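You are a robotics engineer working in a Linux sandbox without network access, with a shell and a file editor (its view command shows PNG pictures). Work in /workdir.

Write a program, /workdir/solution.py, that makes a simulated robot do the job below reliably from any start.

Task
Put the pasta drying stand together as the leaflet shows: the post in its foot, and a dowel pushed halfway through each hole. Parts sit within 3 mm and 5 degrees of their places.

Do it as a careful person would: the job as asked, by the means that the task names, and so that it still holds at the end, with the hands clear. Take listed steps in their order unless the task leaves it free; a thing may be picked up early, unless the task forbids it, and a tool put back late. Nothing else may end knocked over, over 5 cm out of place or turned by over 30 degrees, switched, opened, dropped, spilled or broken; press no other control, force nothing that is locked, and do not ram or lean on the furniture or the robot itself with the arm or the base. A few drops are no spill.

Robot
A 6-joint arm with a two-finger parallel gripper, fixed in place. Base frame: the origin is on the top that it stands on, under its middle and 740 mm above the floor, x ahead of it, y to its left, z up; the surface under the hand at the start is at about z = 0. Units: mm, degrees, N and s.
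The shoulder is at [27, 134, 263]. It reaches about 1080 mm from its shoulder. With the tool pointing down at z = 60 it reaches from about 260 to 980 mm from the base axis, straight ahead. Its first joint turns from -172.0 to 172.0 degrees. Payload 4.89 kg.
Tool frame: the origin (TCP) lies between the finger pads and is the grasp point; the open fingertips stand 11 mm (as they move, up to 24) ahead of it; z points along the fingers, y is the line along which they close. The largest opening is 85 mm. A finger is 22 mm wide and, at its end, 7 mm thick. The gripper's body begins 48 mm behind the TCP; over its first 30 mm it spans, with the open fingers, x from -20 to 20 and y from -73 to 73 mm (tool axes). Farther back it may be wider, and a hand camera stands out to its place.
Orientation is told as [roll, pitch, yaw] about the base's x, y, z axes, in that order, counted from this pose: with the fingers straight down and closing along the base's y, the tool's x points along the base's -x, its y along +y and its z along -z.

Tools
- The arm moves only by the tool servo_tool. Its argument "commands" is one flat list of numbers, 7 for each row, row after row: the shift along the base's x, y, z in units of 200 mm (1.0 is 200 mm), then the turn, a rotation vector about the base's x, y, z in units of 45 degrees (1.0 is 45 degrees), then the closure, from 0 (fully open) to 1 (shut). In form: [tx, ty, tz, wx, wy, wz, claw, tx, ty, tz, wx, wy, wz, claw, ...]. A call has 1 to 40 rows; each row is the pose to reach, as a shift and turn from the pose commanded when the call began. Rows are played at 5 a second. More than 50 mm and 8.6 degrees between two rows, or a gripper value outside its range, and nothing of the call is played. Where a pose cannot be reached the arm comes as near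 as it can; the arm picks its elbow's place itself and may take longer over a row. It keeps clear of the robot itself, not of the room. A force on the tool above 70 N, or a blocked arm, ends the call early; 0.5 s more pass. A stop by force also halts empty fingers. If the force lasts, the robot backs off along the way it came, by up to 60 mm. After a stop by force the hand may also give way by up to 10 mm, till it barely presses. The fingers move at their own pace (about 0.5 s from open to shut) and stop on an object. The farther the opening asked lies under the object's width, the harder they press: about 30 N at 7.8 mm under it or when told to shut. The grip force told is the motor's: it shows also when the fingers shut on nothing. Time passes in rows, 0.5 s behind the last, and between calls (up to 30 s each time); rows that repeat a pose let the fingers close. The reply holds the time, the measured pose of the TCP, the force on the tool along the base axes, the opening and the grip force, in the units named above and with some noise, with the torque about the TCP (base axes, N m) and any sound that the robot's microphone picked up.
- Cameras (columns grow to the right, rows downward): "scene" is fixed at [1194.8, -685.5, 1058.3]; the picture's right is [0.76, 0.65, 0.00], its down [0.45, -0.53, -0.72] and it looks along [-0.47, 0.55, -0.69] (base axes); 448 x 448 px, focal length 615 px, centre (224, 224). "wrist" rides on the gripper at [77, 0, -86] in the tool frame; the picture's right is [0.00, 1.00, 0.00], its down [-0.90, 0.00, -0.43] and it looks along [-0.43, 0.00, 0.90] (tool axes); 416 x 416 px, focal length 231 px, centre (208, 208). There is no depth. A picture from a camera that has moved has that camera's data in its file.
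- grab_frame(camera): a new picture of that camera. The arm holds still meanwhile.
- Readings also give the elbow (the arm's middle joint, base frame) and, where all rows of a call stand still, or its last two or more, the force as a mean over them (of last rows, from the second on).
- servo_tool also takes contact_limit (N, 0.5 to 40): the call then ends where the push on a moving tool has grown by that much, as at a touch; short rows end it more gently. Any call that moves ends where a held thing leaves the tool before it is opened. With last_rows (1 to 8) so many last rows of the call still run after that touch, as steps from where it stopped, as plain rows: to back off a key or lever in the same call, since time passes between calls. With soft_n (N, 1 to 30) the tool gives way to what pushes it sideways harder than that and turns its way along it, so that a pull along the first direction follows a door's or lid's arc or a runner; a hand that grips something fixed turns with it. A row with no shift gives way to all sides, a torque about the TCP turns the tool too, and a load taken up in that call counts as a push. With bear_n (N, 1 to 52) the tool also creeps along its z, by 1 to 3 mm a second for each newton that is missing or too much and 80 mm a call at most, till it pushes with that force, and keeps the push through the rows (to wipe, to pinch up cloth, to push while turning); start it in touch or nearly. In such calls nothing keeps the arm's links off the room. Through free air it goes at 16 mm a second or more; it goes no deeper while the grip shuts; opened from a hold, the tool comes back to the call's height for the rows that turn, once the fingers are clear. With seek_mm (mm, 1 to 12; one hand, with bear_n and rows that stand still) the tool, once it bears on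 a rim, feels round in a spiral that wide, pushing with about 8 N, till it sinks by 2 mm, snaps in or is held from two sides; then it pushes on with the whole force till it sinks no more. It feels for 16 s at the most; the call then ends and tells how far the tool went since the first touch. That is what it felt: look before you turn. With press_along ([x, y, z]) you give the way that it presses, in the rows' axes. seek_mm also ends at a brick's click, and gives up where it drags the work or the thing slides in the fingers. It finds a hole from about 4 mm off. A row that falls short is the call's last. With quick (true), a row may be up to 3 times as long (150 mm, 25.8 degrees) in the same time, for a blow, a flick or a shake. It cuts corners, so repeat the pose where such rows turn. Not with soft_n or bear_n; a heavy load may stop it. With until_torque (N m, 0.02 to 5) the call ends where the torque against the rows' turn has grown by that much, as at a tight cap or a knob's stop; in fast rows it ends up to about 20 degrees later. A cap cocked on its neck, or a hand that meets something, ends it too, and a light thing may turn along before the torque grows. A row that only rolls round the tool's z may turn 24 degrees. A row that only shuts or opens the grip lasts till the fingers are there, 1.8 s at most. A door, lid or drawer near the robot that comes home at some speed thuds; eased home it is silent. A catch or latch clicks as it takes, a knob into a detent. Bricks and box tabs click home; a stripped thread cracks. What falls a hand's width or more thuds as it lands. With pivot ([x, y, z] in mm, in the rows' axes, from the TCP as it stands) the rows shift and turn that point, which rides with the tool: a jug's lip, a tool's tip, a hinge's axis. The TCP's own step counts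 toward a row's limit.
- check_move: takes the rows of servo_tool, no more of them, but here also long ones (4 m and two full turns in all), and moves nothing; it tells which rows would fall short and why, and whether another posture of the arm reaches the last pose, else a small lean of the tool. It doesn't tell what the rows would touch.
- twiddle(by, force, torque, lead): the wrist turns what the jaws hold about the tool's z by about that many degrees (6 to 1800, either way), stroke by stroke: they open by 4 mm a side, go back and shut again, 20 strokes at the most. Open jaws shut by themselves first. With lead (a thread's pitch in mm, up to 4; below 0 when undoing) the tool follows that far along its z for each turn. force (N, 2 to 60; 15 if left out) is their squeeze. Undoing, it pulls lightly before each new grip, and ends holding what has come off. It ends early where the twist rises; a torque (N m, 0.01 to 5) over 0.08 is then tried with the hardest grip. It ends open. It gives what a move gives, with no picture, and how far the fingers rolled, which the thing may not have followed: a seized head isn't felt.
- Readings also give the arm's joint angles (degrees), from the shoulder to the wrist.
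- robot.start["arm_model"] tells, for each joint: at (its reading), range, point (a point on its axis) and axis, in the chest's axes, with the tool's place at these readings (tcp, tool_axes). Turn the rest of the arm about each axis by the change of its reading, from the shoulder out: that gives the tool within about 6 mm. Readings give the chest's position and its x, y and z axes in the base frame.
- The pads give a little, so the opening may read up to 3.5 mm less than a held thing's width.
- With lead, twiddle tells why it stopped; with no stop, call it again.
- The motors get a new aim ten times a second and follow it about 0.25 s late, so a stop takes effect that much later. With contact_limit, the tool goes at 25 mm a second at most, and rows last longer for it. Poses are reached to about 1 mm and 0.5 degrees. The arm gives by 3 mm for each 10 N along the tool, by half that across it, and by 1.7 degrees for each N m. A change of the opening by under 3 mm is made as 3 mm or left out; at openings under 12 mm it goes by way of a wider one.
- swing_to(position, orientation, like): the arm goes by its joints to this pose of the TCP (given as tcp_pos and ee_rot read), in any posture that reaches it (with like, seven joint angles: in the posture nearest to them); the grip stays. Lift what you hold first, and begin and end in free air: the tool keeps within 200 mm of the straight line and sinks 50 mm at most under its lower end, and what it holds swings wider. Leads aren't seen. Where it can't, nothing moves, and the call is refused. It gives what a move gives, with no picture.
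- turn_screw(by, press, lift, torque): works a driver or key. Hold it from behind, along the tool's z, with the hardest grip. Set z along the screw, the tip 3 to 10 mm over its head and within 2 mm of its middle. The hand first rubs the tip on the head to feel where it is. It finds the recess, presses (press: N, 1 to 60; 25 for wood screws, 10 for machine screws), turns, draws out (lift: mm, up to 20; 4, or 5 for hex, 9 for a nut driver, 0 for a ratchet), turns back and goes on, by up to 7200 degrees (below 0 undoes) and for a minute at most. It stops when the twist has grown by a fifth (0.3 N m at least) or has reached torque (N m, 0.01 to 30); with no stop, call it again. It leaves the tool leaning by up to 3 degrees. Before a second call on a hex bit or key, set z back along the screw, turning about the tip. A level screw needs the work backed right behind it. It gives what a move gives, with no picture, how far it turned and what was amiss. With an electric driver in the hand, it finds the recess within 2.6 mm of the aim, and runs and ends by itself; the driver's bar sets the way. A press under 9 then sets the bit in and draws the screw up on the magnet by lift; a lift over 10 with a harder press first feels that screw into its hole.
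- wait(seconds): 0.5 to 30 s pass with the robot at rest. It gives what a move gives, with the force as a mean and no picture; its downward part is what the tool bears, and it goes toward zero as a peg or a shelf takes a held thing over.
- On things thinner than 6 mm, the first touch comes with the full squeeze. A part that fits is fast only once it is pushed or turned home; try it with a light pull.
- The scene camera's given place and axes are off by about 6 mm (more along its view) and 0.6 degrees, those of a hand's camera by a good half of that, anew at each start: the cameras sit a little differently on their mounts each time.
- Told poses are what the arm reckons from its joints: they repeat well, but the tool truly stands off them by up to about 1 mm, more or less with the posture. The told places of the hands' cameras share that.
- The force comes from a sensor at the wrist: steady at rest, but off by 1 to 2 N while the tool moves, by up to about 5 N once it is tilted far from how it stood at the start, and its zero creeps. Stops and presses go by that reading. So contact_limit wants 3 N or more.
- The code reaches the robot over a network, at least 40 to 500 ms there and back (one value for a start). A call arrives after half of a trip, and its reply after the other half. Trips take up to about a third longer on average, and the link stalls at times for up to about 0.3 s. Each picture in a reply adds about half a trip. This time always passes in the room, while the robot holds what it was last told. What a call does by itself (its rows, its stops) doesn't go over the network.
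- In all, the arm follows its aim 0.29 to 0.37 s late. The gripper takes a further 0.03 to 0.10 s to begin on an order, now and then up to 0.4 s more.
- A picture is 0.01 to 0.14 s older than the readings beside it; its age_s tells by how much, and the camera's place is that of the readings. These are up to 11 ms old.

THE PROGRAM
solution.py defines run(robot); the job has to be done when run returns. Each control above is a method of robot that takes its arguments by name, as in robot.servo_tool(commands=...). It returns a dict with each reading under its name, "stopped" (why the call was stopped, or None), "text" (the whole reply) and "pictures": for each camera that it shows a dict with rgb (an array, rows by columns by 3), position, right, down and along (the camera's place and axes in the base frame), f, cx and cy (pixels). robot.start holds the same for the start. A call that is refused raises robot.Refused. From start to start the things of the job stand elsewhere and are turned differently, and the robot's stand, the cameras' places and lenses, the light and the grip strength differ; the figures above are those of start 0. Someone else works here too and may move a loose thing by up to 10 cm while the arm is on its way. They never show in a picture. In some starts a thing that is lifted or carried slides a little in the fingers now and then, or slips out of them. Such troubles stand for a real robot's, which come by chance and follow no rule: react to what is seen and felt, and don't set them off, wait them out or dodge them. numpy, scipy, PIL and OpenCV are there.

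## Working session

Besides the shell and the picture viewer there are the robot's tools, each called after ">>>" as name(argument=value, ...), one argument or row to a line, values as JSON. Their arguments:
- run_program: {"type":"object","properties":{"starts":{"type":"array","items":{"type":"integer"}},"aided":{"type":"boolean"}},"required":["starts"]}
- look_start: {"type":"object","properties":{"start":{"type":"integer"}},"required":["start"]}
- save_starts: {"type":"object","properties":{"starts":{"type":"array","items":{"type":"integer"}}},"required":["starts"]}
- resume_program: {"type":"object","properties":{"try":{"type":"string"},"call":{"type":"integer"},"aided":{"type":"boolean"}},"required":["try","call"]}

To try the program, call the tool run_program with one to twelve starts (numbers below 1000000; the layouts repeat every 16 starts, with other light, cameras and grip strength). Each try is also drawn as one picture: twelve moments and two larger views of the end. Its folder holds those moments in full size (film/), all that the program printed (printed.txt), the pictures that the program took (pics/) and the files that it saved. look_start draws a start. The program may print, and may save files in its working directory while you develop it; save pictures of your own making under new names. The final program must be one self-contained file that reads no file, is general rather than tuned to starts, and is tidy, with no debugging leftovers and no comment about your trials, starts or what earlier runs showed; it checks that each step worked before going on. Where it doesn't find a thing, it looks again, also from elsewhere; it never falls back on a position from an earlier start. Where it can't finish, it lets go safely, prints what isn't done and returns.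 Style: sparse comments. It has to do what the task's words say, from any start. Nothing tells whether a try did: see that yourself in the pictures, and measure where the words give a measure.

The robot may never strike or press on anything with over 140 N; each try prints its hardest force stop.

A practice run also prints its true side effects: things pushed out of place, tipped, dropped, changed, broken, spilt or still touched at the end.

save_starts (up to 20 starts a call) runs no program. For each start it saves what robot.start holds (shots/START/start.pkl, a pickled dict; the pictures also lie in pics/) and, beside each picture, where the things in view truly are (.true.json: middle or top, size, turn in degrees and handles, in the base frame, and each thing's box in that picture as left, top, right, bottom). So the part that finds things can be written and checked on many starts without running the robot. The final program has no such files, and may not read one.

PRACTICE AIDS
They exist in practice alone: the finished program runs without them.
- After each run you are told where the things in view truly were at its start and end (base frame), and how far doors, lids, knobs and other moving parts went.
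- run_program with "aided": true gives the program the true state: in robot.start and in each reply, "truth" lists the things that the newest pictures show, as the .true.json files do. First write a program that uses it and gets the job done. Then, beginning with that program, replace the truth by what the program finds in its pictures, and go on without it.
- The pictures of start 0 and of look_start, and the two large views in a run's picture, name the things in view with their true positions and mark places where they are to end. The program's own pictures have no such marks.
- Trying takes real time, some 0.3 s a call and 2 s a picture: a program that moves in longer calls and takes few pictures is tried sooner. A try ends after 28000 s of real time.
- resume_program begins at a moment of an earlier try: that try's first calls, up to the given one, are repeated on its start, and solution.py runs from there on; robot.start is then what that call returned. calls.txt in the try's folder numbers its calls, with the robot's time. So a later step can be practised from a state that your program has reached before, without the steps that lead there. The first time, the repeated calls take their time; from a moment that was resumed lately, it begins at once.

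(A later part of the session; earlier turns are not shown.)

```bash
cd /workdir && cat src/p0_head.py src/p1*.py src/p2*.py
```

```text
"""Assembles the pasta drying stand: the post into its foot, then a dowel halfway through each hole."""
import itertools

import cv2
import numpy as np
from scipy.ndimage import map_coordinates
from scipy.optimize import least_squares
from scipy.spatial import cKDTree
from scipy.spatial.transform import Rotation

# The parts, in mm. The post's frame: origin at its middle, z to the knob, x along the lowest hole.
FOOT_R, FOOT_TOP, SOCKET = 85.0, 28.0, 10.25
POST_R, POST_HALF, SHOULDER, KNOB, TENON = 17.0, 142.5, -119.5, 132.0, 10.0
SEAT_Z = FOOT_TOP - SHOULDER
HOLES = [(-20.5 + 24.0 * k, 30.0 * k) for k in range(6)]
DOWEL_R, DOWEL_HALF, REST_Z, REST_SPINE = 5.0, 130.0, 21.0, 6.5
LEAFLET_TOP = np.array([(-210.0, 156, 265), (210, 156, 265)])
TABLE_DEPTH = 680.0

# The robot's stand.
PLATE = np.array([(-145.0, -210, 66), (160, 130, 102)])
MAST = np.array([(-105.0, -155, 100), (-105, -155, 1200)])

# The hand, in the tool frame.
DOWN = np.diag([-1.0, 1.0, -1.0])
FULL_OPENING, NARROW = 85.0, 24.0
X, Y, Z = np.eye(3)


class Trouble(Exception):
    """A step that did not work."""


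def unit(v):
    return v / np.linalg.norm(v, axis=-1, keepdims=True)


def heading(degrees):
    a = np.radians(degrees)
    return np.stack([np.cos(a), np.sin(a), 0 * a], -1)


def azimuth(v):
    return np.degrees(np.arctan2(v[1], v[0]))


def wrap(angle, period=360.0):
    return (angle + period / 2) % period - period / 2


def turn(degrees):
    """The rotation matrix of a rotation vector in degrees."""
    return cv2.Rodrigues(np.radians(np.asarray(degrees, float)))[0]


def turn_between(a, b):
    return np.degrees(Rotation.from_matrix(b[:3, :3] @ a[:3, :3].T).as_rotvec())


def pose(position=(0, 0, 0), rotation=np.eye(3)):
    T = np.eye(4)
    T[:3, :3], T[:3, 3] = rotation, position
    return T


def shifted(T, shift):
    return pose(T[:3, 3] + shift, T[:3, :3])


def turned(T, degrees, about):
    R = turn(degrees)
    return pose(about + R @ (T[:3, 3] - about), R @ T[:3, :3])


def place(T, points):
    return np.asarray(points) @ T[:3, :3].T + T[:3, 3]


def inverse(T):
    return np.linalg.inv(T)


def level_pose(position, yaw):
    return pose(position, turn(yaw * Z))


def line(start, end, step=35.0, angle=7.0):
    """Poses along the straight way from start (left out) to end."""
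    shift, spin = end[:3, 3] - start[:3, 3], turn_between(start, end)
    n = max(1, int(np.ceil(max(np.linalg.norm(shift) / step, np.linalg.norm(spin) / angle))))
    return [pose(start[:3, 3] + shift * i / n, turn(spin * i / n) @ start[:3, :3]) for i in range(1, n + 1)]


class Kinematics:
    """The arm in its elbow-up posture."""

    def __init__(self, start):
        model = start["arm_model"]
        at, point, axis = (np.array(model[key], float) for key in ("at", "point", "axis"))
        limits = np.delete(np.array(model["range"], float), 2, 0)
        self.low, self.high = limits[:, 0] + 2, limits[:, 1] - 2
        self.low[[1, 2, 4]], self.high[[0, 2, 4]] = (-32, 14, 20), (122, 156, 160)
        self.base = point[0] + [0, 0, start["chest position"][2]]
        local = (point - point[0]) @ turn(at[0] * Z)
        self.side_upper, self.side_fore, self.side_wrist = local[1, 1], local[3, 1], local[6, 1]
        self.upper = np.linalg.norm((local[3] - local[1])[::2])
        self.fore = np.linalg.norm((local[4] - local[3])[::2])
        self.wrist = abs((point[6] - point[5]) @ axis[5])
        self.hand = abs((np.array(model["tcp"]) - point[5]) @ axis[6])

    def forward(self, q):
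        """Tool poses and the arm's key points for an array of joint angles."""
        q = np.radians(np.atleast_2d(q))
        out = heading(np.degrees(q[:, 0]))
        side = np.cross(Z, out)
        pitch = q[:, 1] + q[:, 2] - q[:, 3]

        def leaning(angle):
            return out * np.sin(angle)[:, None] + Z * np.cos(angle)[:, None]

        elbow = self.base + self.upper * leaning(q[:, 1])
        forearm_end = elbow + self.fore * leaning(q[:, 1] + q[:, 2])
        centre = forearm_end + self.wrist * leaning(pitch + np.pi / 2) + self.side_wrist * side
        inner = Rotation.from_euler("YXZ", np.column_stack([pitch, np.pi / 2 - q[:, 4], -q[:, 5]]))
        T = np.tile(np.eye(4), (len(q), 1, 1))
        T[:, :3, :3] = (Rotation.from_rotvec(q[:, :1] * Z) * inner).as_matrix() @ DOWN
        T[:, :3, 3] = centre + self.hand * T[:, :3, 2]
        return T, dict(side=side, shoulder=self.base + self.side_upper * side, elbow=elbow + self.side_upper * side,
                       fore=elbow + self.side_fore * side, wrist1=forearm_end + self.side_fore * side,
                       wrist2=forearm_end + self.side_wrist * side, wrist3=centre)

    def solve(self, T):
        """Joint angles for an array of tool poses; rows of NaN where one is out of reach."""
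        T = np.reshape(T, (-1, 4, 4))
        w = T[:, :3, 3] - self.hand * T[:, :3, 2] - self.base
        with np.errstate(invalid="ignore"):
            reach = np.sqrt(w[:, 0] ** 2 + w[:, 1] ** 2 - self.side_wrist ** 2)
            q1 = np.arctan2(w[:, 1], w[:, 0]) - np.arctan2(self.side_wrist, np.nan_to_num(reach))
            inner = Rotation.from_rotvec(-q1[:, None] * Z).as_matrix() @ T[:, :3, :3] @ DOWN
            pitch = np.arctan2(inner[:, 0, 2], inner[:, 2, 2])
            q5 = np.pi / 2 + np.arcsin(np.clip(inner[:, 1, 2], -1, 1))
            q6 = -np.arctan2(inner[:, 1, 0], inner[:, 1, 1])
            r, z = reach - self.wrist * np.cos(pitch), w[:, 2] + self.wrist * np.sin(pitch)
            q3 = np.arccos((r * r + z * z - self.upper ** 2 - self.fore ** 2) / (2 * self.upper * self.fore))
            q2 = np.arctan2(r, z) - np.arctan2(self.fore * np.sin(q3), self.upper + self.fore * np.cos(q3))
            q = np.degrees(np.column_stack([wrap(q1, 2 * np.pi), q2, q3, q2 + q3 - pitch, q5, q6]))
            q[~(np.all((q >= self.low) & (q <= self.high), 1) & (reach > 110))] = np.nan
        return q


def rod_distance(points, a, b):
    along = b - a
    share = np.clip(np.sum((points - a) * along, -1) / np.sum(along * along, -1), 0, 1)
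    return np.linalg.norm(points - a - share[..., None] * along, axis=-1)


def box_distance(points, low, high):
    gap = np.maximum(np.subtract(low, points), points - high)
    return np.linalg.norm(np.maximum(gap, 0), axis=-1) + np.minimum(gap.max(-1), 0)


def rod_ends(T, half):
    return place(T, [-half * Z, half * Z])


def rod_spheres(T, half, radius):
    """Spheres along a rod that lies on the z axis of T."""
    points = np.linspace(*rod_ends(T, half), 11)
    return np.column_stack([points, np.full(len(points), radius)])


class Room:
    """What the arm must keep clear of, and ways round it."""

    CLUTTER, TALL = 36.0, 290.0
    BODY = np.array([(0, 0, -60, 26), (0, 0, -100, 42), (0, 0, -135, 44), (0, 0, -170, 44), (0, 0, -205, 46),
                     (0, 0, -242, 55), (0, 0, -268, 46), (80, 0, -97, 25), (55, 0, -110, 16),
                     (-47, 10, -91, 21), (-47, -10, -91, 21)], float)
    # How far the first joint may turn towards the stand's mast, by the second joint's angle.
    TURN_LIMIT = ((-5, 2, 22, 30, 40, 45, 50, 54), (-105.5, -108, -107.5, -109.5, -114.5, -119.5, -129, -140))

    def __init__(self, kin):
        self.kin = kin
        self.leaflet = None
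        self.wall = None
        self.rods = []
        self.ceiling = self.TALL
        self.random = np.random.default_rng(0)

    def fixed_distances(self, points, mast=True):
        """Distances to the robot's stand, the leaflet, the wall and what is stored along the wall."""
        gaps = [box_distance(points, *PLATE), rod_distance(points, *MAST) - (34 if mast else 14)]
        if self.leaflet is not None:
            x, y, z = np.moveaxis(place(inverse(self.leaflet), points), -1, 0)
            sides = np.stack([np.abs(x) - 210, np.maximum(0.508 * z - 0.861 * y, y - 195), z - 265], -1)
            gaps.append(np.linalg.norm(np.maximum(sides, 0), axis=-1) + np.minimum(sides.max(-1), 0))
        if self.wall is not None:
            depth = place(inverse(self.wall), points)[..., 1]
            gaps += [-depth, np.maximum(-depth - 100, points[..., 2] - 180)]
        return np.array(gaps)

    def link_spheres(self, key):
        """Middles and radii of spheres that cover the arm's links, with the joint housings at their ends."""
        cap = key["wrist2"] + 20 * unit(key["wrist2"] - key["wrist3"])
        links = [(key["shoulder"], key["elbow"], 52, 52, 7), (key["wrist1"], key["wrist2"], 50, 50, 3),
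                 (cap, key["wrist3"], 46, 46, 4)]
        links += [(key["fore"] + s * key["side"], key["wrist1"] + s * key["side"], 66, 49, 11) for s in (20, -20)]
        return (np.concatenate([np.linspace(a, b, n, axis=1) for a, b, _, _, n in links], 1)[:, 1:],
                np.concatenate([np.linspace(*link[2:]) for link in links])[1:])

    def gaps(self, q, opening, held=None, working=False):
        """The gap to each obstacle, for each row of joint angles. At work the fingers and their load may touch the parts."""
        q = np.atleast_2d(q)
        valid = ~np.isnan(q).any(1)
        T, key = self.kin.forward(np.nan_to_num(q))
        half = opening / 2
        tips = np.array([(0, s * y, z, r) for s in (1, -1) for y, z, r in
                         ((half + 3, 10, 14), (half + 8, -12, 15), (half / 2 + 28, -38, 20), (46, -62, 22))])
        spheres = np.vstack([self.BODY, tips] + ([] if held is None else [held]))
        points = np.einsum("nij,sj->nsi", T[:, :3, :3], spheres[:, :3]) + T[:, None, :3, 3]
        gaps = list(self.fixed_distances(points) - spheres[:, 3])
        base = np.broadcast_to(self.kin.base, key["elbow"].shape)
        for a, b, radius in ((base - 170 * Z, base + 20 * Z, 72), (base, key["shoulder"], 72),
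                             (key["shoulder"], key["elbow"], 55), (key["fore"], key["wrist1"], 30)):
            gaps.append(rod_distance(points, a[:, None], b[:, None]) - radius - spheres[:, 3] + 10)
        if working:
            spheres, points = self.BODY, points[:, :len(self.BODY)]
        links, widths = self.link_spheres(key)
        gaps += list(self.fixed_distances(links, mast=False) - widths)
        points = np.concatenate([points, links], 1)
        radii = np.concatenate([spheres[:, 3] - (15 if working else 0), widths])
        far = np.linalg.norm(points[..., :2] - self.kin.base[:2], axis=-1) > 230
        gaps.append(points[..., 2] - np.where(far, self.ceiling, self.CLUTTER) - radii)
        gaps += [rod_distance(points, a, b) - radius - radii for a, b, radius in self.rods]
        if self.leaflet is not None:
            tip = base + 160 * unit(key["shoulder"] - base)
            gaps.append(12 + 10 * (rod_distance(place(self.leaflet, LEAFLET_TOP), base[:, None], tip[:, None]) - 62))
        gaps.append(12 + 10 * (q[:, :1] - np.interp(q[:, 1:2], *self.TURN_LIMIT)))
        return np.where(valid[:, None], np.column_stack([gap.min(1) for gap in gaps]), -1000.0)

    def clearance(self, q, opening, held=None, working=False):
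        return self.gaps(q, opening, held, working).min(1)

    def work_cost(self, corners, opening, held=None):
        """Grows as straight moves through these tool poses come near things; infinite where they cannot be made."""
        q = self.kin.solve([corners[0]] + [T for a, b in zip(corners, corners[1:]) for T in line(a, b)])
        if not np.abs(np.diff(q, axis=0)).max() < 30:
            return np.inf
        gap = self.clearance(q, opening, held, working=True).min()
        return max(0, 30 - gap) if gap > 12 else np.inf

    def effort(self, a, b):
        return np.linalg.norm((b - a) * (12, 10, 7, 4, 4, 2.5), axis=-1)

    def sweep(self, corners):
        legs = [np.linspace(a, b, int(self.effort(a, b) / 22) + 2)[1:] for a, b in zip(corners, corners[1:])]
        return np.vstack([corners[0]] + legs)

    def route(self, start, goal, opening, held=None):
        """A short free way between two sets of joint angles, or None. It draws away from what is near its ends."""
        if np.isnan(goal).any():
            return None
        ends = list(zip((start, goal), self.gaps([start, goal], opening, held)))

        def free(corners, margin):
            q = self.sweep(corners)
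            wanted = np.min([gaps - 3 + 0.12 * self.effort(q, end)[:, None] for end, gaps in ends], 0)
            return bool(np.all(self.gaps(q, opening, held) >= np.minimum(margin, wanted)))

        def near(q, margin):
            T = self.kin.forward(q)[0][0]
            shifts = [(0, 0, h) for h in (40, 90, 160, 240, 320)]
            shifts += list(self.random.uniform((-220, -220, 0), (220, 220, 340), (40, 3)))
            shifts += list(self.random.uniform((-110, -110, -20), (110, 110, 70), (30, 3)))
            options = self.kin.solve([shifted(T, shift) for shift in shifts])
            return [q] + list(options[self.clearance(options, opening, held) > min(margin, 25)])

        for margin in (45, 25, 14):
            if free([start, goal], margin):
                return self.sweep([start, goal])
            outs = [q for q in near(start, margin) if free([start, q], margin)]
            ins = [q for q in near(goal, margin) if free([q, goal], margin)]
            ways = [[start, a, b, goal] for a in outs for b in ins]
            ways.sort(key=lambda way: sum(map(self.effort, way, way[1:])))
            ways = ways[:100] + ways[100::max(1, len(ways) // 200)]
            for _ in range(200 if ways else 0):
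                way = ways[self.random.integers(len(ways))]
                middle = (way[1] + way[2]) / 2 + self.random.normal(0, (15, 15, 20, 25, 15, 30))
                ways.append(way[:2] + [np.clip(middle, self.kin.low, self.kin.high)] + way[2:])
            for way in ways:
                if free(way, margin):
                    return self.sweep(way)
        return None
```

```bash
cd /workdir && cat src/p3*.py src/p4*.py
```

```text
def tool_pose(reply):
    return pose(reply["tcp_pos"], Rotation.from_euler("xyz", reply["ee_rot"], degrees=True).as_matrix() @ DOWN)


def camera_pose(picture):
    u, _, vt = np.linalg.svd(np.column_stack([picture["right"], picture["down"], picture["along"]]))
    return pose(picture["position"], u @ vt)


def nudge(x):
    """The pose change of six numbers: a shift and a rotation vector in degrees."""
    return pose(x[:3], turn(x[3:]))


def box_corners(xs, ys, zs):
    return np.array(list(itertools.product(xs, ys, zs)), float)


def fingertip(opening):
    """How far the fingertips stand ahead of the TCP."""
    return np.sqrt(57.1 ** 2 - (opening / 2 - 4.9) ** 2) - 34


def gripper_shapes(opening):
    """Convex pieces of the gripper, in the tool frame."""
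    half, joint = opening / 2, fingertip(opening) - 45
    pad = box_corners((-11, 11), (half + 0.3, half + 8), (joint + 6, joint + 45))
    heel = box_corners((-14, 14), (half + 5, half + 30), (joint - 14, joint - 2))
    finger = [pad, np.vstack([heel, box_corners((-8, 8), (half + 7, half + 13), (joint + 28,))]),
              np.vstack([box_corners((-19.5, 19.5), (half + 3.5, half + 15), (joint - 6, joint + 3)),
                         box_corners((-19.5, 19.5), (8, 20), (-77,))]),
              np.vstack([heel, box_corners((-14, 14), (20, 66), (-72,))])]
    body = np.vstack([box_corners((-18, 18), (-18, 18), (-55,)), box_corners((-36, 36), (-36, 36), (-80,))])
    return finger + [shape * (1, -1, 1) for shape in finger] + [body]


class View:
    """A picture with its camera. A view from the hand also holds the tool pose and hides the robot."""

    def __init__(self, picture, mount, tool=None, opening=None):
        self.rgb = picture["rgb"].astype(np.float32)
        self.log = np.log(self.rgb + 10)
        self.f, self.centre = picture["f"], np.array([picture["cx"], picture["cy"]]) - 0.5
        self.tool, self.opening = tool, opening
        self.set_mount(mount)
        self.table = table_colour(self.log[::3, ::3][self.clear[::3, ::3] > 0])

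    def set_mount(self, mount, margin=0):
        self.camera = mount if self.tool is None else self.tool @ mount
        self.eye = self.camera[:3, 3]
        self.clear = np.pad(np.ones(np.subtract(self.rgb.shape[:2], 4), np.uint8), 2)
        if self.tool is not None:
            self.hide([place(self.tool, shape) for shape in gripper_shapes(self.opening)], margin)

    def hide(self, shapes, margin=0):
        for shape in shapes:
            shape = shape[(shape - self.eye) @ self.camera[:3, 2] > 1]
            if len(shape):
                hull = cv2.convexHull(np.clip(self.pixels(shape), -5000, 5000).round().astype(np.int32))
                cv2.fillConvexPoly(self.clear, hull, 0)
                cv2.polylines(self.clear, [hull], True, 0, 2 * margin + 1)

    def pixels(self, points, camera=None):
        camera = self.camera if camera is None else camera
        local = (points - camera[:3, 3]) @ camera[:3, :3]
        return local[..., :2] / np.maximum(local[..., 2:], 1.0) * self.f + self.centre

    def point_at(self, pixel, height):
        ray = self.camera[:3, :3] @ np.append((pixel - self.centre) / self.f, 1)
        return self.eye + ray * (height - self.eye[2]) / ray[2]

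    def sample(self, image, uv):
        """The image's values at these pixels, and whether each is in plain sight."""
        flat = np.clip(uv, -9, 9000).astype(np.float32).reshape(-1, 2)
        grid = np.resize(flat, (-(-len(flat) // 1000), 1000, 2))
        values = cv2.remap(image, grid, None, cv2.INTER_LINEAR, borderMode=cv2.BORDER_REPLICATE)
        seen = cv2.remap(self.clear, grid, None, cv2.INTER_NEAREST)
        values = values.reshape((-1,) + image.shape[2:])[:len(flat)]
        return values.reshape(uv.shape[:-1] + image.shape[2:]), seen.ravel()[:len(flat)].reshape(uv.shape[:-1]) > 0


class TopView:
    """Views redrawn as one map of a level; colours are logarithms, counted from the table's."""

    def __init__(self, views, middle, half, pitch, height):
        self.pitch, self.n = pitch, int(half / pitch)
        steps = np.arange(-self.n, self.n + 1) * pitch
        offsets = np.stack(np.broadcast_arrays(steps[None, :], steps[:, None], 0.0), -1)
        self.points = offsets + (middle[0], middle[1], height)
        layers = []
        for view in views:
            log, seen = view.sample(view.log, view.pixels(self.points))
            layers.append(np.where(seen[..., None], log - view.table, 9))
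        layers = np.sort(layers, 0)
        count = np.sum(layers < 9, 0, keepdims=True)
        self.seen = (count[0, ..., 0] > 0) & (np.linalg.norm(offsets, axis=-1) < half)
        median = sum(np.take_along_axis(layers, i, 0)[0] for i in (count // 2, (count - 1) // 2)) / 2
        self.colour = np.where(self.seen[..., None], median, 0).astype(np.float32)

    def peaks(self, score, apart, count):
        score = score.copy()
        for _ in range(count):
            row, column = np.unravel_index(np.argmax(score), score.shape)
            yield float(score[row, column]), row, column
            cv2.circle(score, (int(column), int(row)), int(apart / self.pitch), -9.0, -1)

    def bars(self, channels, respond, length, cap, apart=20, count=1, angles=np.arange(0, 180, 2.0)):
        """The best (score, middle, yaw) of straight things. respond gets a function that reads the channels
        at a distance to the left of the thing; its answer should be high along it and low past its ends."""
        size, turn_point = (2 * self.n + 1,) * 2, (float(self.n),) * 2
        image = np.dstack([channels, self.seen]).astype(np.float32)
        best, yaws = np.full(size, -9.0, np.float32), np.zeros(size)
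        inner, outer = (int(span / self.pitch / 2) * 2 + 1 for span in (length, length + 2 * cap))
        for angle in angles:
            matrix = cv2.getRotationMatrix2D(turn_point, float(angle), 1.0)
            level, seen = cv2.warpAffine(image, matrix, size), [True]

            def beside(distance):
                rows = np.roll(level, -int(round(distance / self.pitch)), 0)
                seen[0] = seen[0] & (rows[..., -1] > 0.99)
                return rows[..., :-1]

            response = respond(beside)
            response = np.where(seen[0], response, 0.25).astype(np.float32)
            within, whole = (cv2.boxFilter(response, -1, (n, 1), normalize=False) for n in (inner, outer))
            score = within / inner - 0.4 * (whole - within) / (outer - inner)
            score = cv2.warpAffine(score, matrix, size, flags=cv2.INTER_LINEAR | cv2.WARP_INVERSE_MAP)
            yaws[score > best] = angle
            best = np.maximum(best, score)
        return [(score, self.points[row, column], yaws[row, column])
                for score, row, column in self.peaks(best, apart, count)]


def table_colour(log):
    """The table is the brighter part of what is strongly orange."""
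    warmth = log[:, 0] - log[:, 2]
    orange = log[(warmth > 0.5) & (log[:, 1] - log[:, 2] > 0.55 * warmth)]
    if len(orange) < 20:
        return np.log(np.float32([210, 160, 95]))
    return np.median(orange[orange[:, 1] >= np.median(orange[:, 1])], 0)




def ramp(values, low, high):
    return np.clip((values - low) / (high - low), 0, 1)


def paleness(colour):
    return colour @ np.float32([0, 0.4, 0.6])


def redness(colour):
    return colour @ np.float32([1, -1.7, 0.7])


def lying(middle, yaw):
    """The pose of a level rod."""
    return pose(middle, turn(yaw * Z) @ turn(90 * Y))


def spot_foot(views, middle, half):
    """(score, middle) of the best pale disc."""
    top = TopView(views, middle, half, 3.0, FOOT_TOP)
    pale = cv2.GaussianBlur(paleness(top.colour), (0, 0), 1)
    pale = cv2.morphologyEx(pale, cv2.MORPH_OPEN, cv2.getStructuringElement(cv2.MORPH_ELLIPSE, (11, 11)))
    score = np.zeros(pale.shape, np.float32)
    for way in heading(np.arange(0, 360, 12.0)):
        (core, a), (inner, b), (outer, c) = (
            [np.roll(image, np.round(-way[1::-1] * radius / top.pitch).astype(int), (0, 1)) for image in (pale, top.seen)]
            for radius in (45, FOOT_R - 8, FOOT_R + 8))
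        score += np.where(a & b & c, np.clip((np.minimum(inner, core + 0.1) - outer) / 0.2, -1, 1), 0.2) / 30
    value, row, column = next(top.peaks(cv2.GaussianBlur(score, (0, 0), 1.2), 0, 1))
    return value, top.points[row, column] * (1, 1, 0)


def spot_socket(views, middle):
    """The foot's pose, turned like the dark square in its middle."""
    angles = np.arange(0, 360, 5.0)
    rings = middle + FOOT_TOP * Z + np.multiply.outer([10.5, 11.5, 12.5, 13.5], heading(angles))
    pale = sum(paleness(view.sample(view.log, view.pixels(rings))[0]).sum(0) for view in views)
    return level_pose(middle, np.degrees(np.angle(pale @ np.exp(4j * np.radians(angles)))) / 4)


def spot_dowels(views, middle, half, height=REST_Z):
    """Poses of thin pale bars over the table, the likeliest first."""
    top = TopView(views, middle, half, 2.5, height)
    channels = np.dstack([paleness(top.colour), top.colour @ np.float32([1, 0, -1])])

    def respond(beside):
        core, left, right = beside(0), beside(12.5), beside(-12.5)
        wood = ramp(np.maximum(np.maximum(left, right), beside(22))[..., 1], -0.35, -0.15)
        return wood * ramp(core[..., 0] - np.maximum(left, right)[..., 0], 0.0, 0.22) * ramp(core[..., 0], -0.25, 0.0)

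    found = []
    for score, at, yaw in top.bars(channels, respond, 2 * DOWEL_HALF, 25, 30, 16):
        if score > 0.55 and all(rod_distance(at, *rod_ends(T, DOWEL_HALF)) > 18 for T in found):
            found.append(lying(at, yaw))
    return found


def spot_post(views, middle, half):
    """Likely poses of the post, lying or standing, either way round."""
    def post_colour(top):
        colour = cv2.GaussianBlur(top.colour, (0, 0), 1)
        return ramp(redness(colour), 0.11, 0.19) * ramp(-colour[..., 1], 0.0, 0.2)

    def respond(beside):
        return np.minimum(beside(8), beside(-8))[..., 0] - np.maximum(beside(36), beside(-36))[..., 0]

    top = TopView(views, middle, half, 4.0, POST_R)
    bars = top.bars(post_colour(top), respond, 2 * POST_HALF - 10, 30, 40, 2, np.arange(0, 180, 3.0))
    votes = sum(post_colour(TopView([view], middle, half, 4.0, z)) for view in views for z in (40, 90, 140, 190, 240))
    peaks = top.peaks(votes - cv2.GaussianBlur(votes, (0, 0), 8), 40, 2)
    return ([lying(at, yaw + flip) for _, at, yaw in bars for flip in (0, 180)]
            + [pose(top.points[row, column] + (POST_HALF - POST_R) * Z) for _, row, column in peaks])


def spot_holes(views, T, filled=()):
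    """(darkness, pose): the post turned about its axis so that its empty holes fall on the dark spots."""
    def darkness(roll):
        total = 0.0
        for view, k, side in itertools.product(views, range(len(HOLES)), (1, -1)):
            H = T @ level_pose((0, 0, 0), roll) @ hole_pose(k)
            spots = place(H, [(16 * side, 0, z) for z in (0, -11, 11)])
            facing = unit(view.eye - spots[0]) @ H[:3, 0] * side
            log, seen = view.sample(view.log, view.pixels(spots))
            dark = np.clip(log[1:, 0].min() - log[0, 0], -0.5, 0.5) * (-1 if k in filled else 1)
            total += seen.all() * ramp(facing, 0.3, 0.6) * dark
        return total

    best = max(np.arange(0, 180, 4.0), key=darkness)
    return darkness(best), T @ level_pose((0, 0, 0), best)


def shows_hole(view, hole):
    """Whether the post's wood, with something much darker within it, is seen at the mouth of a hole."""
    ring = np.roll(heading(np.arange(0, 360, 20.0)), 1, 1)
    inner, _ = view.sample(view.log, view.pixels(place(hole, 4.2 * ring - 14.6 * X)))
    outer, seen = view.sample(view.log, view.pixels(place(hole, 9.5 * ring - 15.5 * X)))
    wood = seen & (redness(outer - view.table) > 0.08)
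    return wood.mean() > 0.5 and np.mean(inner[:, 0] < np.median(outer[wood, 0]) - 0.25) > 0.35


def spot_grey(views, middle, half):
    """Points on the grey holders and whatever else is not of wood."""
    top = TopView(views, middle, half, 3.0, 20.0)
    return top.points[top.seen & (cv2.medianBlur(top.colour @ np.float32([1, 0, -1]), 3) < -0.42)]


def spot_leaflet(views, middle, half):
    """Likely poses of the leaflet: the middle of its lower edge, with the card on the side of y."""
    top = TopView(views, middle, half, 5.0, 0.0)
    channels = np.dstack([top.colour @ np.float32([-1, 0, 1]), top.colour[..., 2]])

    def respond(beside):
        card, table = np.minimum(beside(10), beside(20)), np.minimum(beside(-10), beside(-20))
        return ramp(np.minimum(*np.moveaxis(card - table, -1, 0)), 0.05, 0.35) * ramp(card[..., 0], 0.1, 0.3)

    return [level_pose(at, yaw) for _, at, yaw in top.bars(channels, respond, 420, 60, 60, 5, np.arange(0, 360, 3.0))]


def spot_wall(views, middle, leaflet):
    """The wall behind the leaflet, found by the table's front edge, as a pose with y into it."""
    top = TopView(views, middle, 800, 5.0, 0.0)
    floor = cv2.GaussianBlur(redness(top.colour) - 0.3 * top.colour[..., 1], (0, 0), 1)
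    inner = cv2.erode(top.seen.astype(np.uint8), np.ones((7, 7), np.uint8)) > 0
    slope, offsets = np.stack(np.gradient(floor)[::-1], -1)[inner], (top.points - middle)[inner]
    edges = []
    for yaw in azimuth(leaflet[:3, 0]) + np.arange(-35, 36):
        out = heading(yaw - 90)
        steps = np.bincount(np.clip(offsets @ out / 5, 0, 99).astype(int), np.clip(slope @ out[:2], -0.025, 0.025), 100)
        steps = np.convolve(steps[20:99], [1, 1, 1], "same")
        edges.append((steps.max(), 5 * np.argmax(steps) + 102.5, yaw))
    _, distance, yaw = max(edges)
    return level_pose(middle + heading(yaw + 90) * (TABLE_DEPTH - distance), yaw)
```

```bash
cd /workdir && cat src/p5*.py src/p6*.py
```

```text
def lathe(*profile):
    """Points of a turned shape round the z axis, from (height, radius) pairs."""
    return np.vstack([heading(np.arange(0, 360, 7.5)) * radius + height * Z for height, radius in profile])


def hole_pose(k):
    """A hole's frame in the post's: origin on the post's axis, x along the hole."""
    return level_pose(HOLES[k][0] * Z, HOLES[k][1])


class Model:
    """A part as convex solids, whose joint outline is seen, and rims (points, facing) of holes and faces on it."""

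    def __init__(self, contrast, solids, rims=(), facing=0.55):
        self.contrast, self.solids, self.rims, self.facing = contrast, solids, rims, facing

    def outline(self, view, T):
        """Points of the part's edges in its own frame, and their normals in the picture, away from the wood."""
        eye = place(inverse(T), view.eye)
        rims = [rim for rim, facing in self.rims if unit(eye - rim.mean(0)) @ facing > self.facing]
        hulls, points, normals = [], [], []
        for i, shape in enumerate(self.solids + rims):
            solid = i < len(self.solids)
            uv = np.clip(view.pixels(place(T, shape)), -5000, 5000)
            order = cv2.convexHull(uv.astype(np.float32), returnPoints=False)[:, 0]
            hulls.append(uv[order].astype(np.float32))
            ring = np.append(order, order[0])
            sides = np.diff(uv[ring], axis=0)
            lengths = np.append(0, np.cumsum(np.linalg.norm(sides, axis=1) + 1e-6))
            at = np.linspace(0, lengths[-1], int(np.clip(lengths[-1] / (3 if solid else 2), 12, 400)), endpoint=False)
            normal = unit(sides[np.searchsorted(lengths, at, "right") - 1][:, ::-1] * (1, -1) + 1e-9)
            points.append(np.column_stack([np.interp(at, lengths, column) for column in shape[ring].T]))
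            normals.append(normal if solid else -normal)
        for i, j in itertools.permutations(range(len(self.solids)), 2):
            bare = [cv2.pointPolygonTest(hulls[j], tuple(uv), True) < 0 for uv in view.pixels(place(T, points[i]))]
            points[i], normals[i] = points[i][bare], normals[i][bare]
        return np.vstack(points), np.vstack(normals)

    def edges(self, view, T, reach):
        """Outline points in plain sight, the edge found near each, its normal and whether it is a clear one."""
        points, normals = self.outline(view, T)
        uv = view.pixels(place(T, points))
        steps = np.arange(-reach - 1.5, reach + 1.51, 0.5)
        across = uv[:, None] + normals[:, None] * steps[:, None]
        along = normals[:, None, ::-1] * (0.7, -0.7)
        profile, seen = view.sample(view.rgb, np.stack([across - along, across, across + along]))
        keep = seen.all((0, 2))
        profile = profile.mean(0)[keep]
        strength, steps = self.contrast(view, profile[:, :-4], profile[:, 4:]), steps[2:-2]
        best = np.argmax((strength * np.exp(-0.25 * (steps / reach) ** 2))[:, 1:-1], 1) + 1
        before, peak, after = (strength[np.arange(len(best)), best + i] for i in (-1, 0, 1))
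        offset = steps[best] + 0.25 * np.clip((before - after) / np.minimum(before - 2 * peak + after, -1e-6), -2, 2)
        return points[keep], uv[keep] + normals[keep] * offset[:, None], normals[keep], peak > 1


def paler(view, inside, outside):
    weights = np.float32([0.1, 0.35, 0.55])
    return (inside - outside) @ weights / (4 + 0.03 * np.mean(inside @ weights if inside.size else 0))


def unlike(view, inside, outside):
    return np.linalg.norm(inside - outside, axis=-1) / 14


def off_a_dowel(view, inside, outside):
    return np.maximum(paler(view, inside, outside), 0.6 * unlike(view, inside, outside))


def off_the_post(view, inside, outside):
    """A change of colour with the post's dark red on its inner side."""
    own, other = (ramp(redness(np.log(rgb + 10) - view.table), 0.08, 0.19) for rgb in (inside, outside))
    return unlike(view, inside, outside) * (0.15 + 0.85 * own) * (1.2 - 0.5 * other)


def square(half, height):
    return box_corners((-half, half), (-half, half), (height,))


def bore_rims():
    rim = lathe((14.6, 5.4))
    return [(place(T, rim), T[:3, 2]) for k in range(len(HOLES)) for side in (90, -90)
            for T in [hole_pose(k) @ pose(rotation=turn(side * Y))]]


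POST_TRUNK = lathe((SHOULDER, POST_R), (117.5, POST_R), (122, 7))
POST_KNOB = lathe((122, 7.3), (KNOB, 12.6), (POST_HALF, 7))
POST_TENON = np.vstack([square(TENON, SHOULDER), square(TENON, 2 - POST_HALF), square(TENON - 2, -POST_HALF)])
BARE_POST = Model(off_the_post, [POST_TRUNK, POST_KNOB, POST_TENON])
POST = Model(off_the_post, BARE_POST.solids, bore_rims())
SEATED_POST = Model(off_the_post, [POST_TRUNK, POST_KNOB], POST.rims)
DISC = Model(paler, [lathe((FOOT_TOP - 1.5, FOOT_R))])
FOOT = Model(paler, DISC.solids, [(square(SOCKET + 0.5, FOOT_TOP - 1), Z)])
DOWEL_SHAPE = lathe((-DOWEL_HALF, 3.5), (1.5 - DOWEL_HALF, DOWEL_R), (DOWEL_HALF - 1.5, DOWEL_R), (DOWEL_HALF, 3.5))
DOWEL = Model(off_a_dowel, [DOWEL_SHAPE])
HELD_DOWEL = Model(unlike, [DOWEL_SHAPE], [(lathe((-DOWEL_HALF, 3.5)), -Z)], 0.2)
LEAFLET = Model(paler, [np.vstack([LEAFLET_TOP, LEAFLET_TOP * X])])


def misfits(view, T, found, camera=None):
    points, uv, normals, _ = found
    return np.sum((view.pixels(place(T, points), camera) - uv) * normals, 1)


def fit(model, views, T, frame, spread, reaches=(5, 3, 2)):
    """Moves pose T onto the edges in the views. spread: how far it may be off along and about the axes of frame.
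    Returns the pose and the share of the visible outline that lies on an edge, less if the part's ends do not."""
    spread, local = np.append(spread, 0.2), inverse(frame) @ T
    x = np.zeros(7)

    def moved(x):
        return frame @ nudge(x[:6] * spread[:6]) @ local

    for reach in reaches:
        found = [model.edges(view, moved(x), reach) for view in views]

        def errors(x):
            return np.concatenate([misfits(view, moved(x), f) + x[6] * spread[6] for view, f in zip(views, found)])

        good = np.concatenate([f[3] for f in found])
        if good.sum() < 10:
            return T, 0.0
        scale = 0.25 * reach

        def softened(x):
            e = errors(x)[good] / scale
            return np.append(np.sign(e) * np.sqrt(np.log1p(e * e)) * scale, 0.7 * x)

        x = least_squares(softened, x, diff_step=1e-3, max_nfev=12).x
    T, hit = moved(x), good & (np.abs(errors(x)) < 1)
    ends = np.abs(np.concatenate([
        np.sum(unit(view.pixels(place(T, points + Z)) - view.pixels(place(T, points)) + 1e-9) * normals, 1)
        for view, (points, _, normals, _) in zip(views, found)])) > 0.7
    return T, float(min(hit.mean(), 0.2 + hit[ends].sum() / max(ends.sum(), 1)))


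def fit_any(model, views, guesses, frame, spread, reaches, enough=0.8):
    """The best fit from these first guesses, or the first that is good enough."""
    best = (None, -1.0)
    for T in guesses:
        best = max(best, fit(model, views, T, frame, spread, reaches), key=lambda pair: pair[1])
        if best[1] > enough:
            break
    return best


def fit_resting(model, views, T, reaches, roll=0.0):
    """Fits a thing that lies or stands on something level."""
    if T[2, 2] > 0.9:
        return fit(model, views, T, T, (10, 10, 0.1, 0.02, 0.02, roll + 0.02), reaches)
    return fit(model, views, T, level_pose(T[:3, 3], azimuth(T[:3, 2])), (15, 10, 0.1, roll + 0.02, 0.02, 3), reaches)


def find_post(views, middle, half):
    """The loose post's pose, or None."""
    found = []
    for T in spot_post(views, middle, half):
        T, share = fit_resting(BARE_POST, views, T, (10, 5, 3))
        darkness, T = spot_holes(views, T)
        found.append((share + darkness / (8 * len(views)), T))
    T, share = fit_resting(POST, views, max(found, key=lambda pair: pair[0])[1], (4, 3, 2), roll=5)
    return T if share > 0.45 else None


def find_leaflet(views, middle):
    found = [fit(LEAFLET, views, T, T, (40, 15, 0.1, 0.1, 0.1, 4), (14, 7, 4, 2)) for T in spot_leaflet(views, middle, 800)]
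    T, share = max(found, key=lambda pair: pair[1])
    return T if share > 0.55 else None


def find_ends(views, T, span):
    """How far along its axis a dowel lies off pose T, and the share of its visible ends that show there."""
    shifts = np.arange(-span, span, 0.25)
    scores, visible = [], []
    for view, end in itertools.product(views, (DOWEL_HALF, -DOWEL_HALF)):
        eye, out = place(inverse(T), view.eye), np.sign(end) * Z
        near = unit(eye * (1, 1, 0))
        rim, side = end * Z + 3.3 * near * np.sign(1 - eye[2] / end), np.cross(Z, near)
        spots = rim + np.array([1.8 * out, -1.8 * out, -7 * out, 8 * side - 7 * out, -8 * side - 7 * out])
        points = spots[:, None] + shifts[:, None] * Z + np.multiply.outer([-1.5, 0, 1.5], side)[:, None, None]
        rgb, seen = view.sample(view.rgb, view.pixels(place(T, points)))
        outside, inside, body, left, right = rgb.mean(0)
        strength = np.minimum(off_a_dowel(view, inside, outside) - 0.5 * unlike(view, body, inside),
                              off_a_dowel(view, body, left) + off_a_dowel(view, body, right))
        visible.append(seen.all((0, 1)))
        scores.append(np.where(visible[-1], np.log1p(np.maximum(strength, 0)), 0.5))
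    best = np.argmax(np.sum(np.sqrt(scores), 0) - 0.2 * np.abs(shifts) / span)
    return shifts[best], np.sum(np.array(scores)[:, best] > 0.6) / max(2, np.array(visible)[:, best].sum())


def find_dowels(view, middle, half):
    """Poses of the dowels in a view, each taken to lie level on a rest or on the table."""
    found = []
    for T in spot_dowels([view], middle, half):
        fits = []
        for height, bonus in ((REST_Z, 0.2), (DOWEL_R, 0)):
            guess = pose(view.point_at(view.pixels(T[:3, 3]), height), T[:3, :3])
            guess = fit_resting(DOWEL, [view], guess, (6, 3))[0]
            shift, ends = find_ends([view], guess, 80)
            guess, share = fit_resting(DOWEL, [view], guess @ pose(shift * Z), (2, 2))
            fits.append((share + ends + bonus, share, guess))
        score, share, T = max(fits, key=lambda entry: entry[0])
        if score > 1.3 and share > 0.62 and all(np.linalg.norm((T - other)[:3, 3]) > 12 for other in found):
            found.append(T)
    return found


def fit_mount(views, mount, middle):
    """The hand camera's true place on the tool and the foot's pose, from several views of the foot."""
    spread = np.array([6, 6, 6, 1, 1, 1, 20, 20, 0.5, 0.1, 0.1, 10, 0.3])
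    x, foot = np.zeros(13), pose(middle)

    def poses(x):
        return mount @ nudge(x[:6] * spread[:6]), foot @ nudge(x[6:12] * spread[6:12])

    for reach in (12, 8, 5, 3, 2, 2):
        model = FOOT if reach < 5 else DISC
        for view in views:
            view.set_mount(poses(x)[0])
        if reach == 3:
            foot = spot_socket(views, poses(x)[1][:3, 3] * (1, 1, 0))
            x[6:12] = 0
        found = [model.edges(view, poses(x)[1], reach) for view in views]
        good = np.concatenate([f[3] for f in found])

        def errors(x):
            camera, T = poses(x)
            return np.concatenate([misfits(v, T, f, v.tool @ camera) for v, f in zip(views, found)]) + x[12] * spread[12]

        def softened(x):
            e = errors(x)[good] / (0.25 * reach)
            return np.append(np.sign(e) * np.sqrt(np.log1p(e * e)) * 0.25 * reach, 1.5 * x)

        x = least_squares(softened, x, diff_step=1e-3, max_nfev=15).x
    return (*poses(x), float(np.mean(good & (np.abs(errors(x)) < 1))))


def hand_turn(yaw, lean, roll=0.0):
    """The tool pointing down, with the camera looking towards yaw, the fingers leaning that way, rolled about it."""
    return turn(yaw * Z) @ turn(roll * X) @ turn(-lean * Y) @ DOWN


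def grip_pose(point, R, ahead, opening, floor=1.5):
    """The tool with the point between its pads, drawn back if need be to keep the fingertips above the floor."""
    tips = box_corners((-11, 11), (-opening / 2 - 7, opening / 2 + 7), (fingertip(opening) - ahead,))
    ahead += max(0, floor - point[2] - np.min(tips @ R[2])) / max(-R[2, 2], 0.1)
    return pose(point - ahead * R[:, 2], R) if ahead < fingertip(opening) else None


def finger_gap(grasp, opening, points):
    """How near the fingers and their links come to the points."""
    local, half = place(inverse(grasp), np.vstack([points, -1000 * Z])), opening / 2
    return min(box_distance(local, (-11, -half - 8, -60), (11, half + 8, 22)).min(),
               box_distance(local, (-15, -half - 30, -90), (15, half + 30, -22)).min())


def drawn_back(T, distance):
    return shifted(T, -distance * T[:3, 2])


def lifted(T):
    return drawn_back(shifted(T, 40 * Z), 35)


def cheapest(options, works=lambda option: True):
    """Of (cost, option) pairs, the option of the lowest finite cost that works, or None."""
    ranked = sorted((pair for pair in options if pair[0] < np.inf), key=lambda pair: pair[0])
    return next((option for _, option in ranked[:6] if works(option)), None)


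class Arm:
    """Moves the tool and takes pictures."""

    def __init__(self, robot):
        self.robot, self.reply = robot, robot.start
        self.kin = Kinematics(robot.start)
        self.room = Room(self.kin)
        self.goal = self.tool
        self.opening = FULL_OPENING
        self.load = None
        self.failures = 0
        self.mount = inverse(self.tool) @ camera_pose(robot.start["pictures"]["wrist"])

    @property
    def tool(self):
        return tool_pose(self.reply)

    @property
    def joints(self):
        return np.delete(self.reply["joint angles"], 2)

    @property
    def width(self):
        return self.reply["grip_width"]

    def play(self, poses, learn=0.5, **options):
        """Runs through the poses; False if the arm was stopped. learn: how much of a miss to make up for later."""
        poses = list(poses)
        while poses:
            spins = [turn_between(self.goal, T) for T in poses[:40]]
            count = next((i for i, spin in enumerate(spins) if np.linalg.norm(spin) > 150), len(spins))
            rows = [np.r_[(T[:3, 3] - self.goal[:3, 3]) / 200, spin / 45, 1 - self.opening / FULL_OPENING]
                    for T, spin in zip(poses[:count], spins)]
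            self.reply = self.robot.servo_tool(commands=[float(v) for v in np.concatenate(rows)], **options)
            self.goal, poses = poses[count - 1], poses[count:]
            miss, twist = self.tool[:3, 3] - self.goal[:3, 3], turn_between(self.goal, self.tool)
            if self.reply["stopped"] or np.linalg.norm(miss) > 8 or np.linalg.norm(twist) > 4:
                self.goal = self.tool
                return False
            if not poses:
                self.goal = pose(self.goal[:3, 3] + learn * miss, turn(learn * twist) @ self.goal[:3, :3])
        return True

    def slide(self, *corners, step=25.0, **options):
        """Straight moves through the corners."""
        poses = [T for a, b in zip((self.goal,) + corners, corners) for T in line(a, b, step)]
        return self.play(poses + poses[-1:] * 2, **options)

    def bear(self, poses, force, **options):
        """Runs through the poses while pressing downward."""
        self.play(poses, bear_n=force, press_along=[0, 0, -1], **options)
        self.goal = self.tool

    def can_travel(self, T, opening, load=None, start=None):
        start = self.joints if start is None else self.kin.solve(start)[0]
        return self.room.route(start, self.kin.solve(T)[0], opening, load) is not None

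    def travel(self, T):
        """A planned move through free air."""
        way = self.room.route(self.joints, self.kin.solve(T)[0], self.width, self.load)
        if way is None:
            raise Trouble("no free way for the arm")
        step, angle = (42, 7.5) if self.load is None else (28, 5.5)
        fine = np.vstack([np.linspace(a, b, 4, endpoint=False) for a, b in zip(way, way[1:])])
        poses, last, before = [], self.goal, self.goal
        for ahead in list(self.kin.forward(fine)[0]) + [T]:
            if (np.linalg.norm(ahead[:3, 3] - last[:3, 3]) > step
                    or np.linalg.norm(turn_between(last, ahead)) > angle) and before is not last:
                poses += line(last, before, 45, 8)
                last = before
            before = ahead
        if not self.play(poses + line(last, T, 15, 3) + [T]):
            raise Trouble("the arm was stopped on its way (%s)" % self.reply["stopped"])

    def set_opening(self, opening):
        self.opening = opening
        self.play([self.goal] * 3, learn=0)

    def force(self):
        return np.array(self.reply.get("mean force", self.reply["ft_force"]))

    def look(self):
        return View(self.robot.grab_frame(camera="wrist")["pictures"]["wrist"], self.mount, self.tool, self.width)

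    def overview(self):
        picture = self.robot.grab_frame(camera="scene")["pictures"]["scene"]
        return View(picture, camera_pose(picture))

    def look_at(self, target, distances, yaws=np.arange(0, 360, 15), leans=(-10, 5, -25), spot=(0, -0.38)):
        """Takes a picture from the handiest free place, with the target at that spot in it or else beside the load.
        Earlier distances and leans are preferred."""
        sides = spot[:1] if self.load is None else (-0.4, 0.4)
        rays = [self.mount[:3, :3] @ unit(np.array([side, spot[1], 1])) for side in sides]
        options, costs = [], []
        for (i, distance), (j, lean), roll, yaw, ray in itertools.product(
                enumerate(distances), enumerate(leans), (0, 15, -15), yaws, rays):
            R = hand_turn(yaw, lean, roll)
            options.append(pose(target - R @ (self.mount[:3, 3] + distance * ray), R))
            costs.append(400 * (i + j + (roll != 0)))
        q = self.kin.solve(options)
        gaps = self.room.clearance(q, self.width, self.load)
        costs = np.where(gaps > 22, costs + self.room.effort(self.joints, q) + 15 * np.maximum(50 - gaps, 0), np.inf)
        for best in np.argsort(costs + self.whim(len(costs)) * 40)[:4]:
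            if costs[best] < np.inf and self.room.route(self.joints, q[best], self.width, self.load) is not None:
                self.travel(options[best])
                return self.look()
        raise Trouble("no free place to look from")

    def whim(self, count=None):
        """Random extra costs, so that a step which failed is not done the same way again."""
        return self.room.random.uniform(0, 12 * self.failures, count)
```

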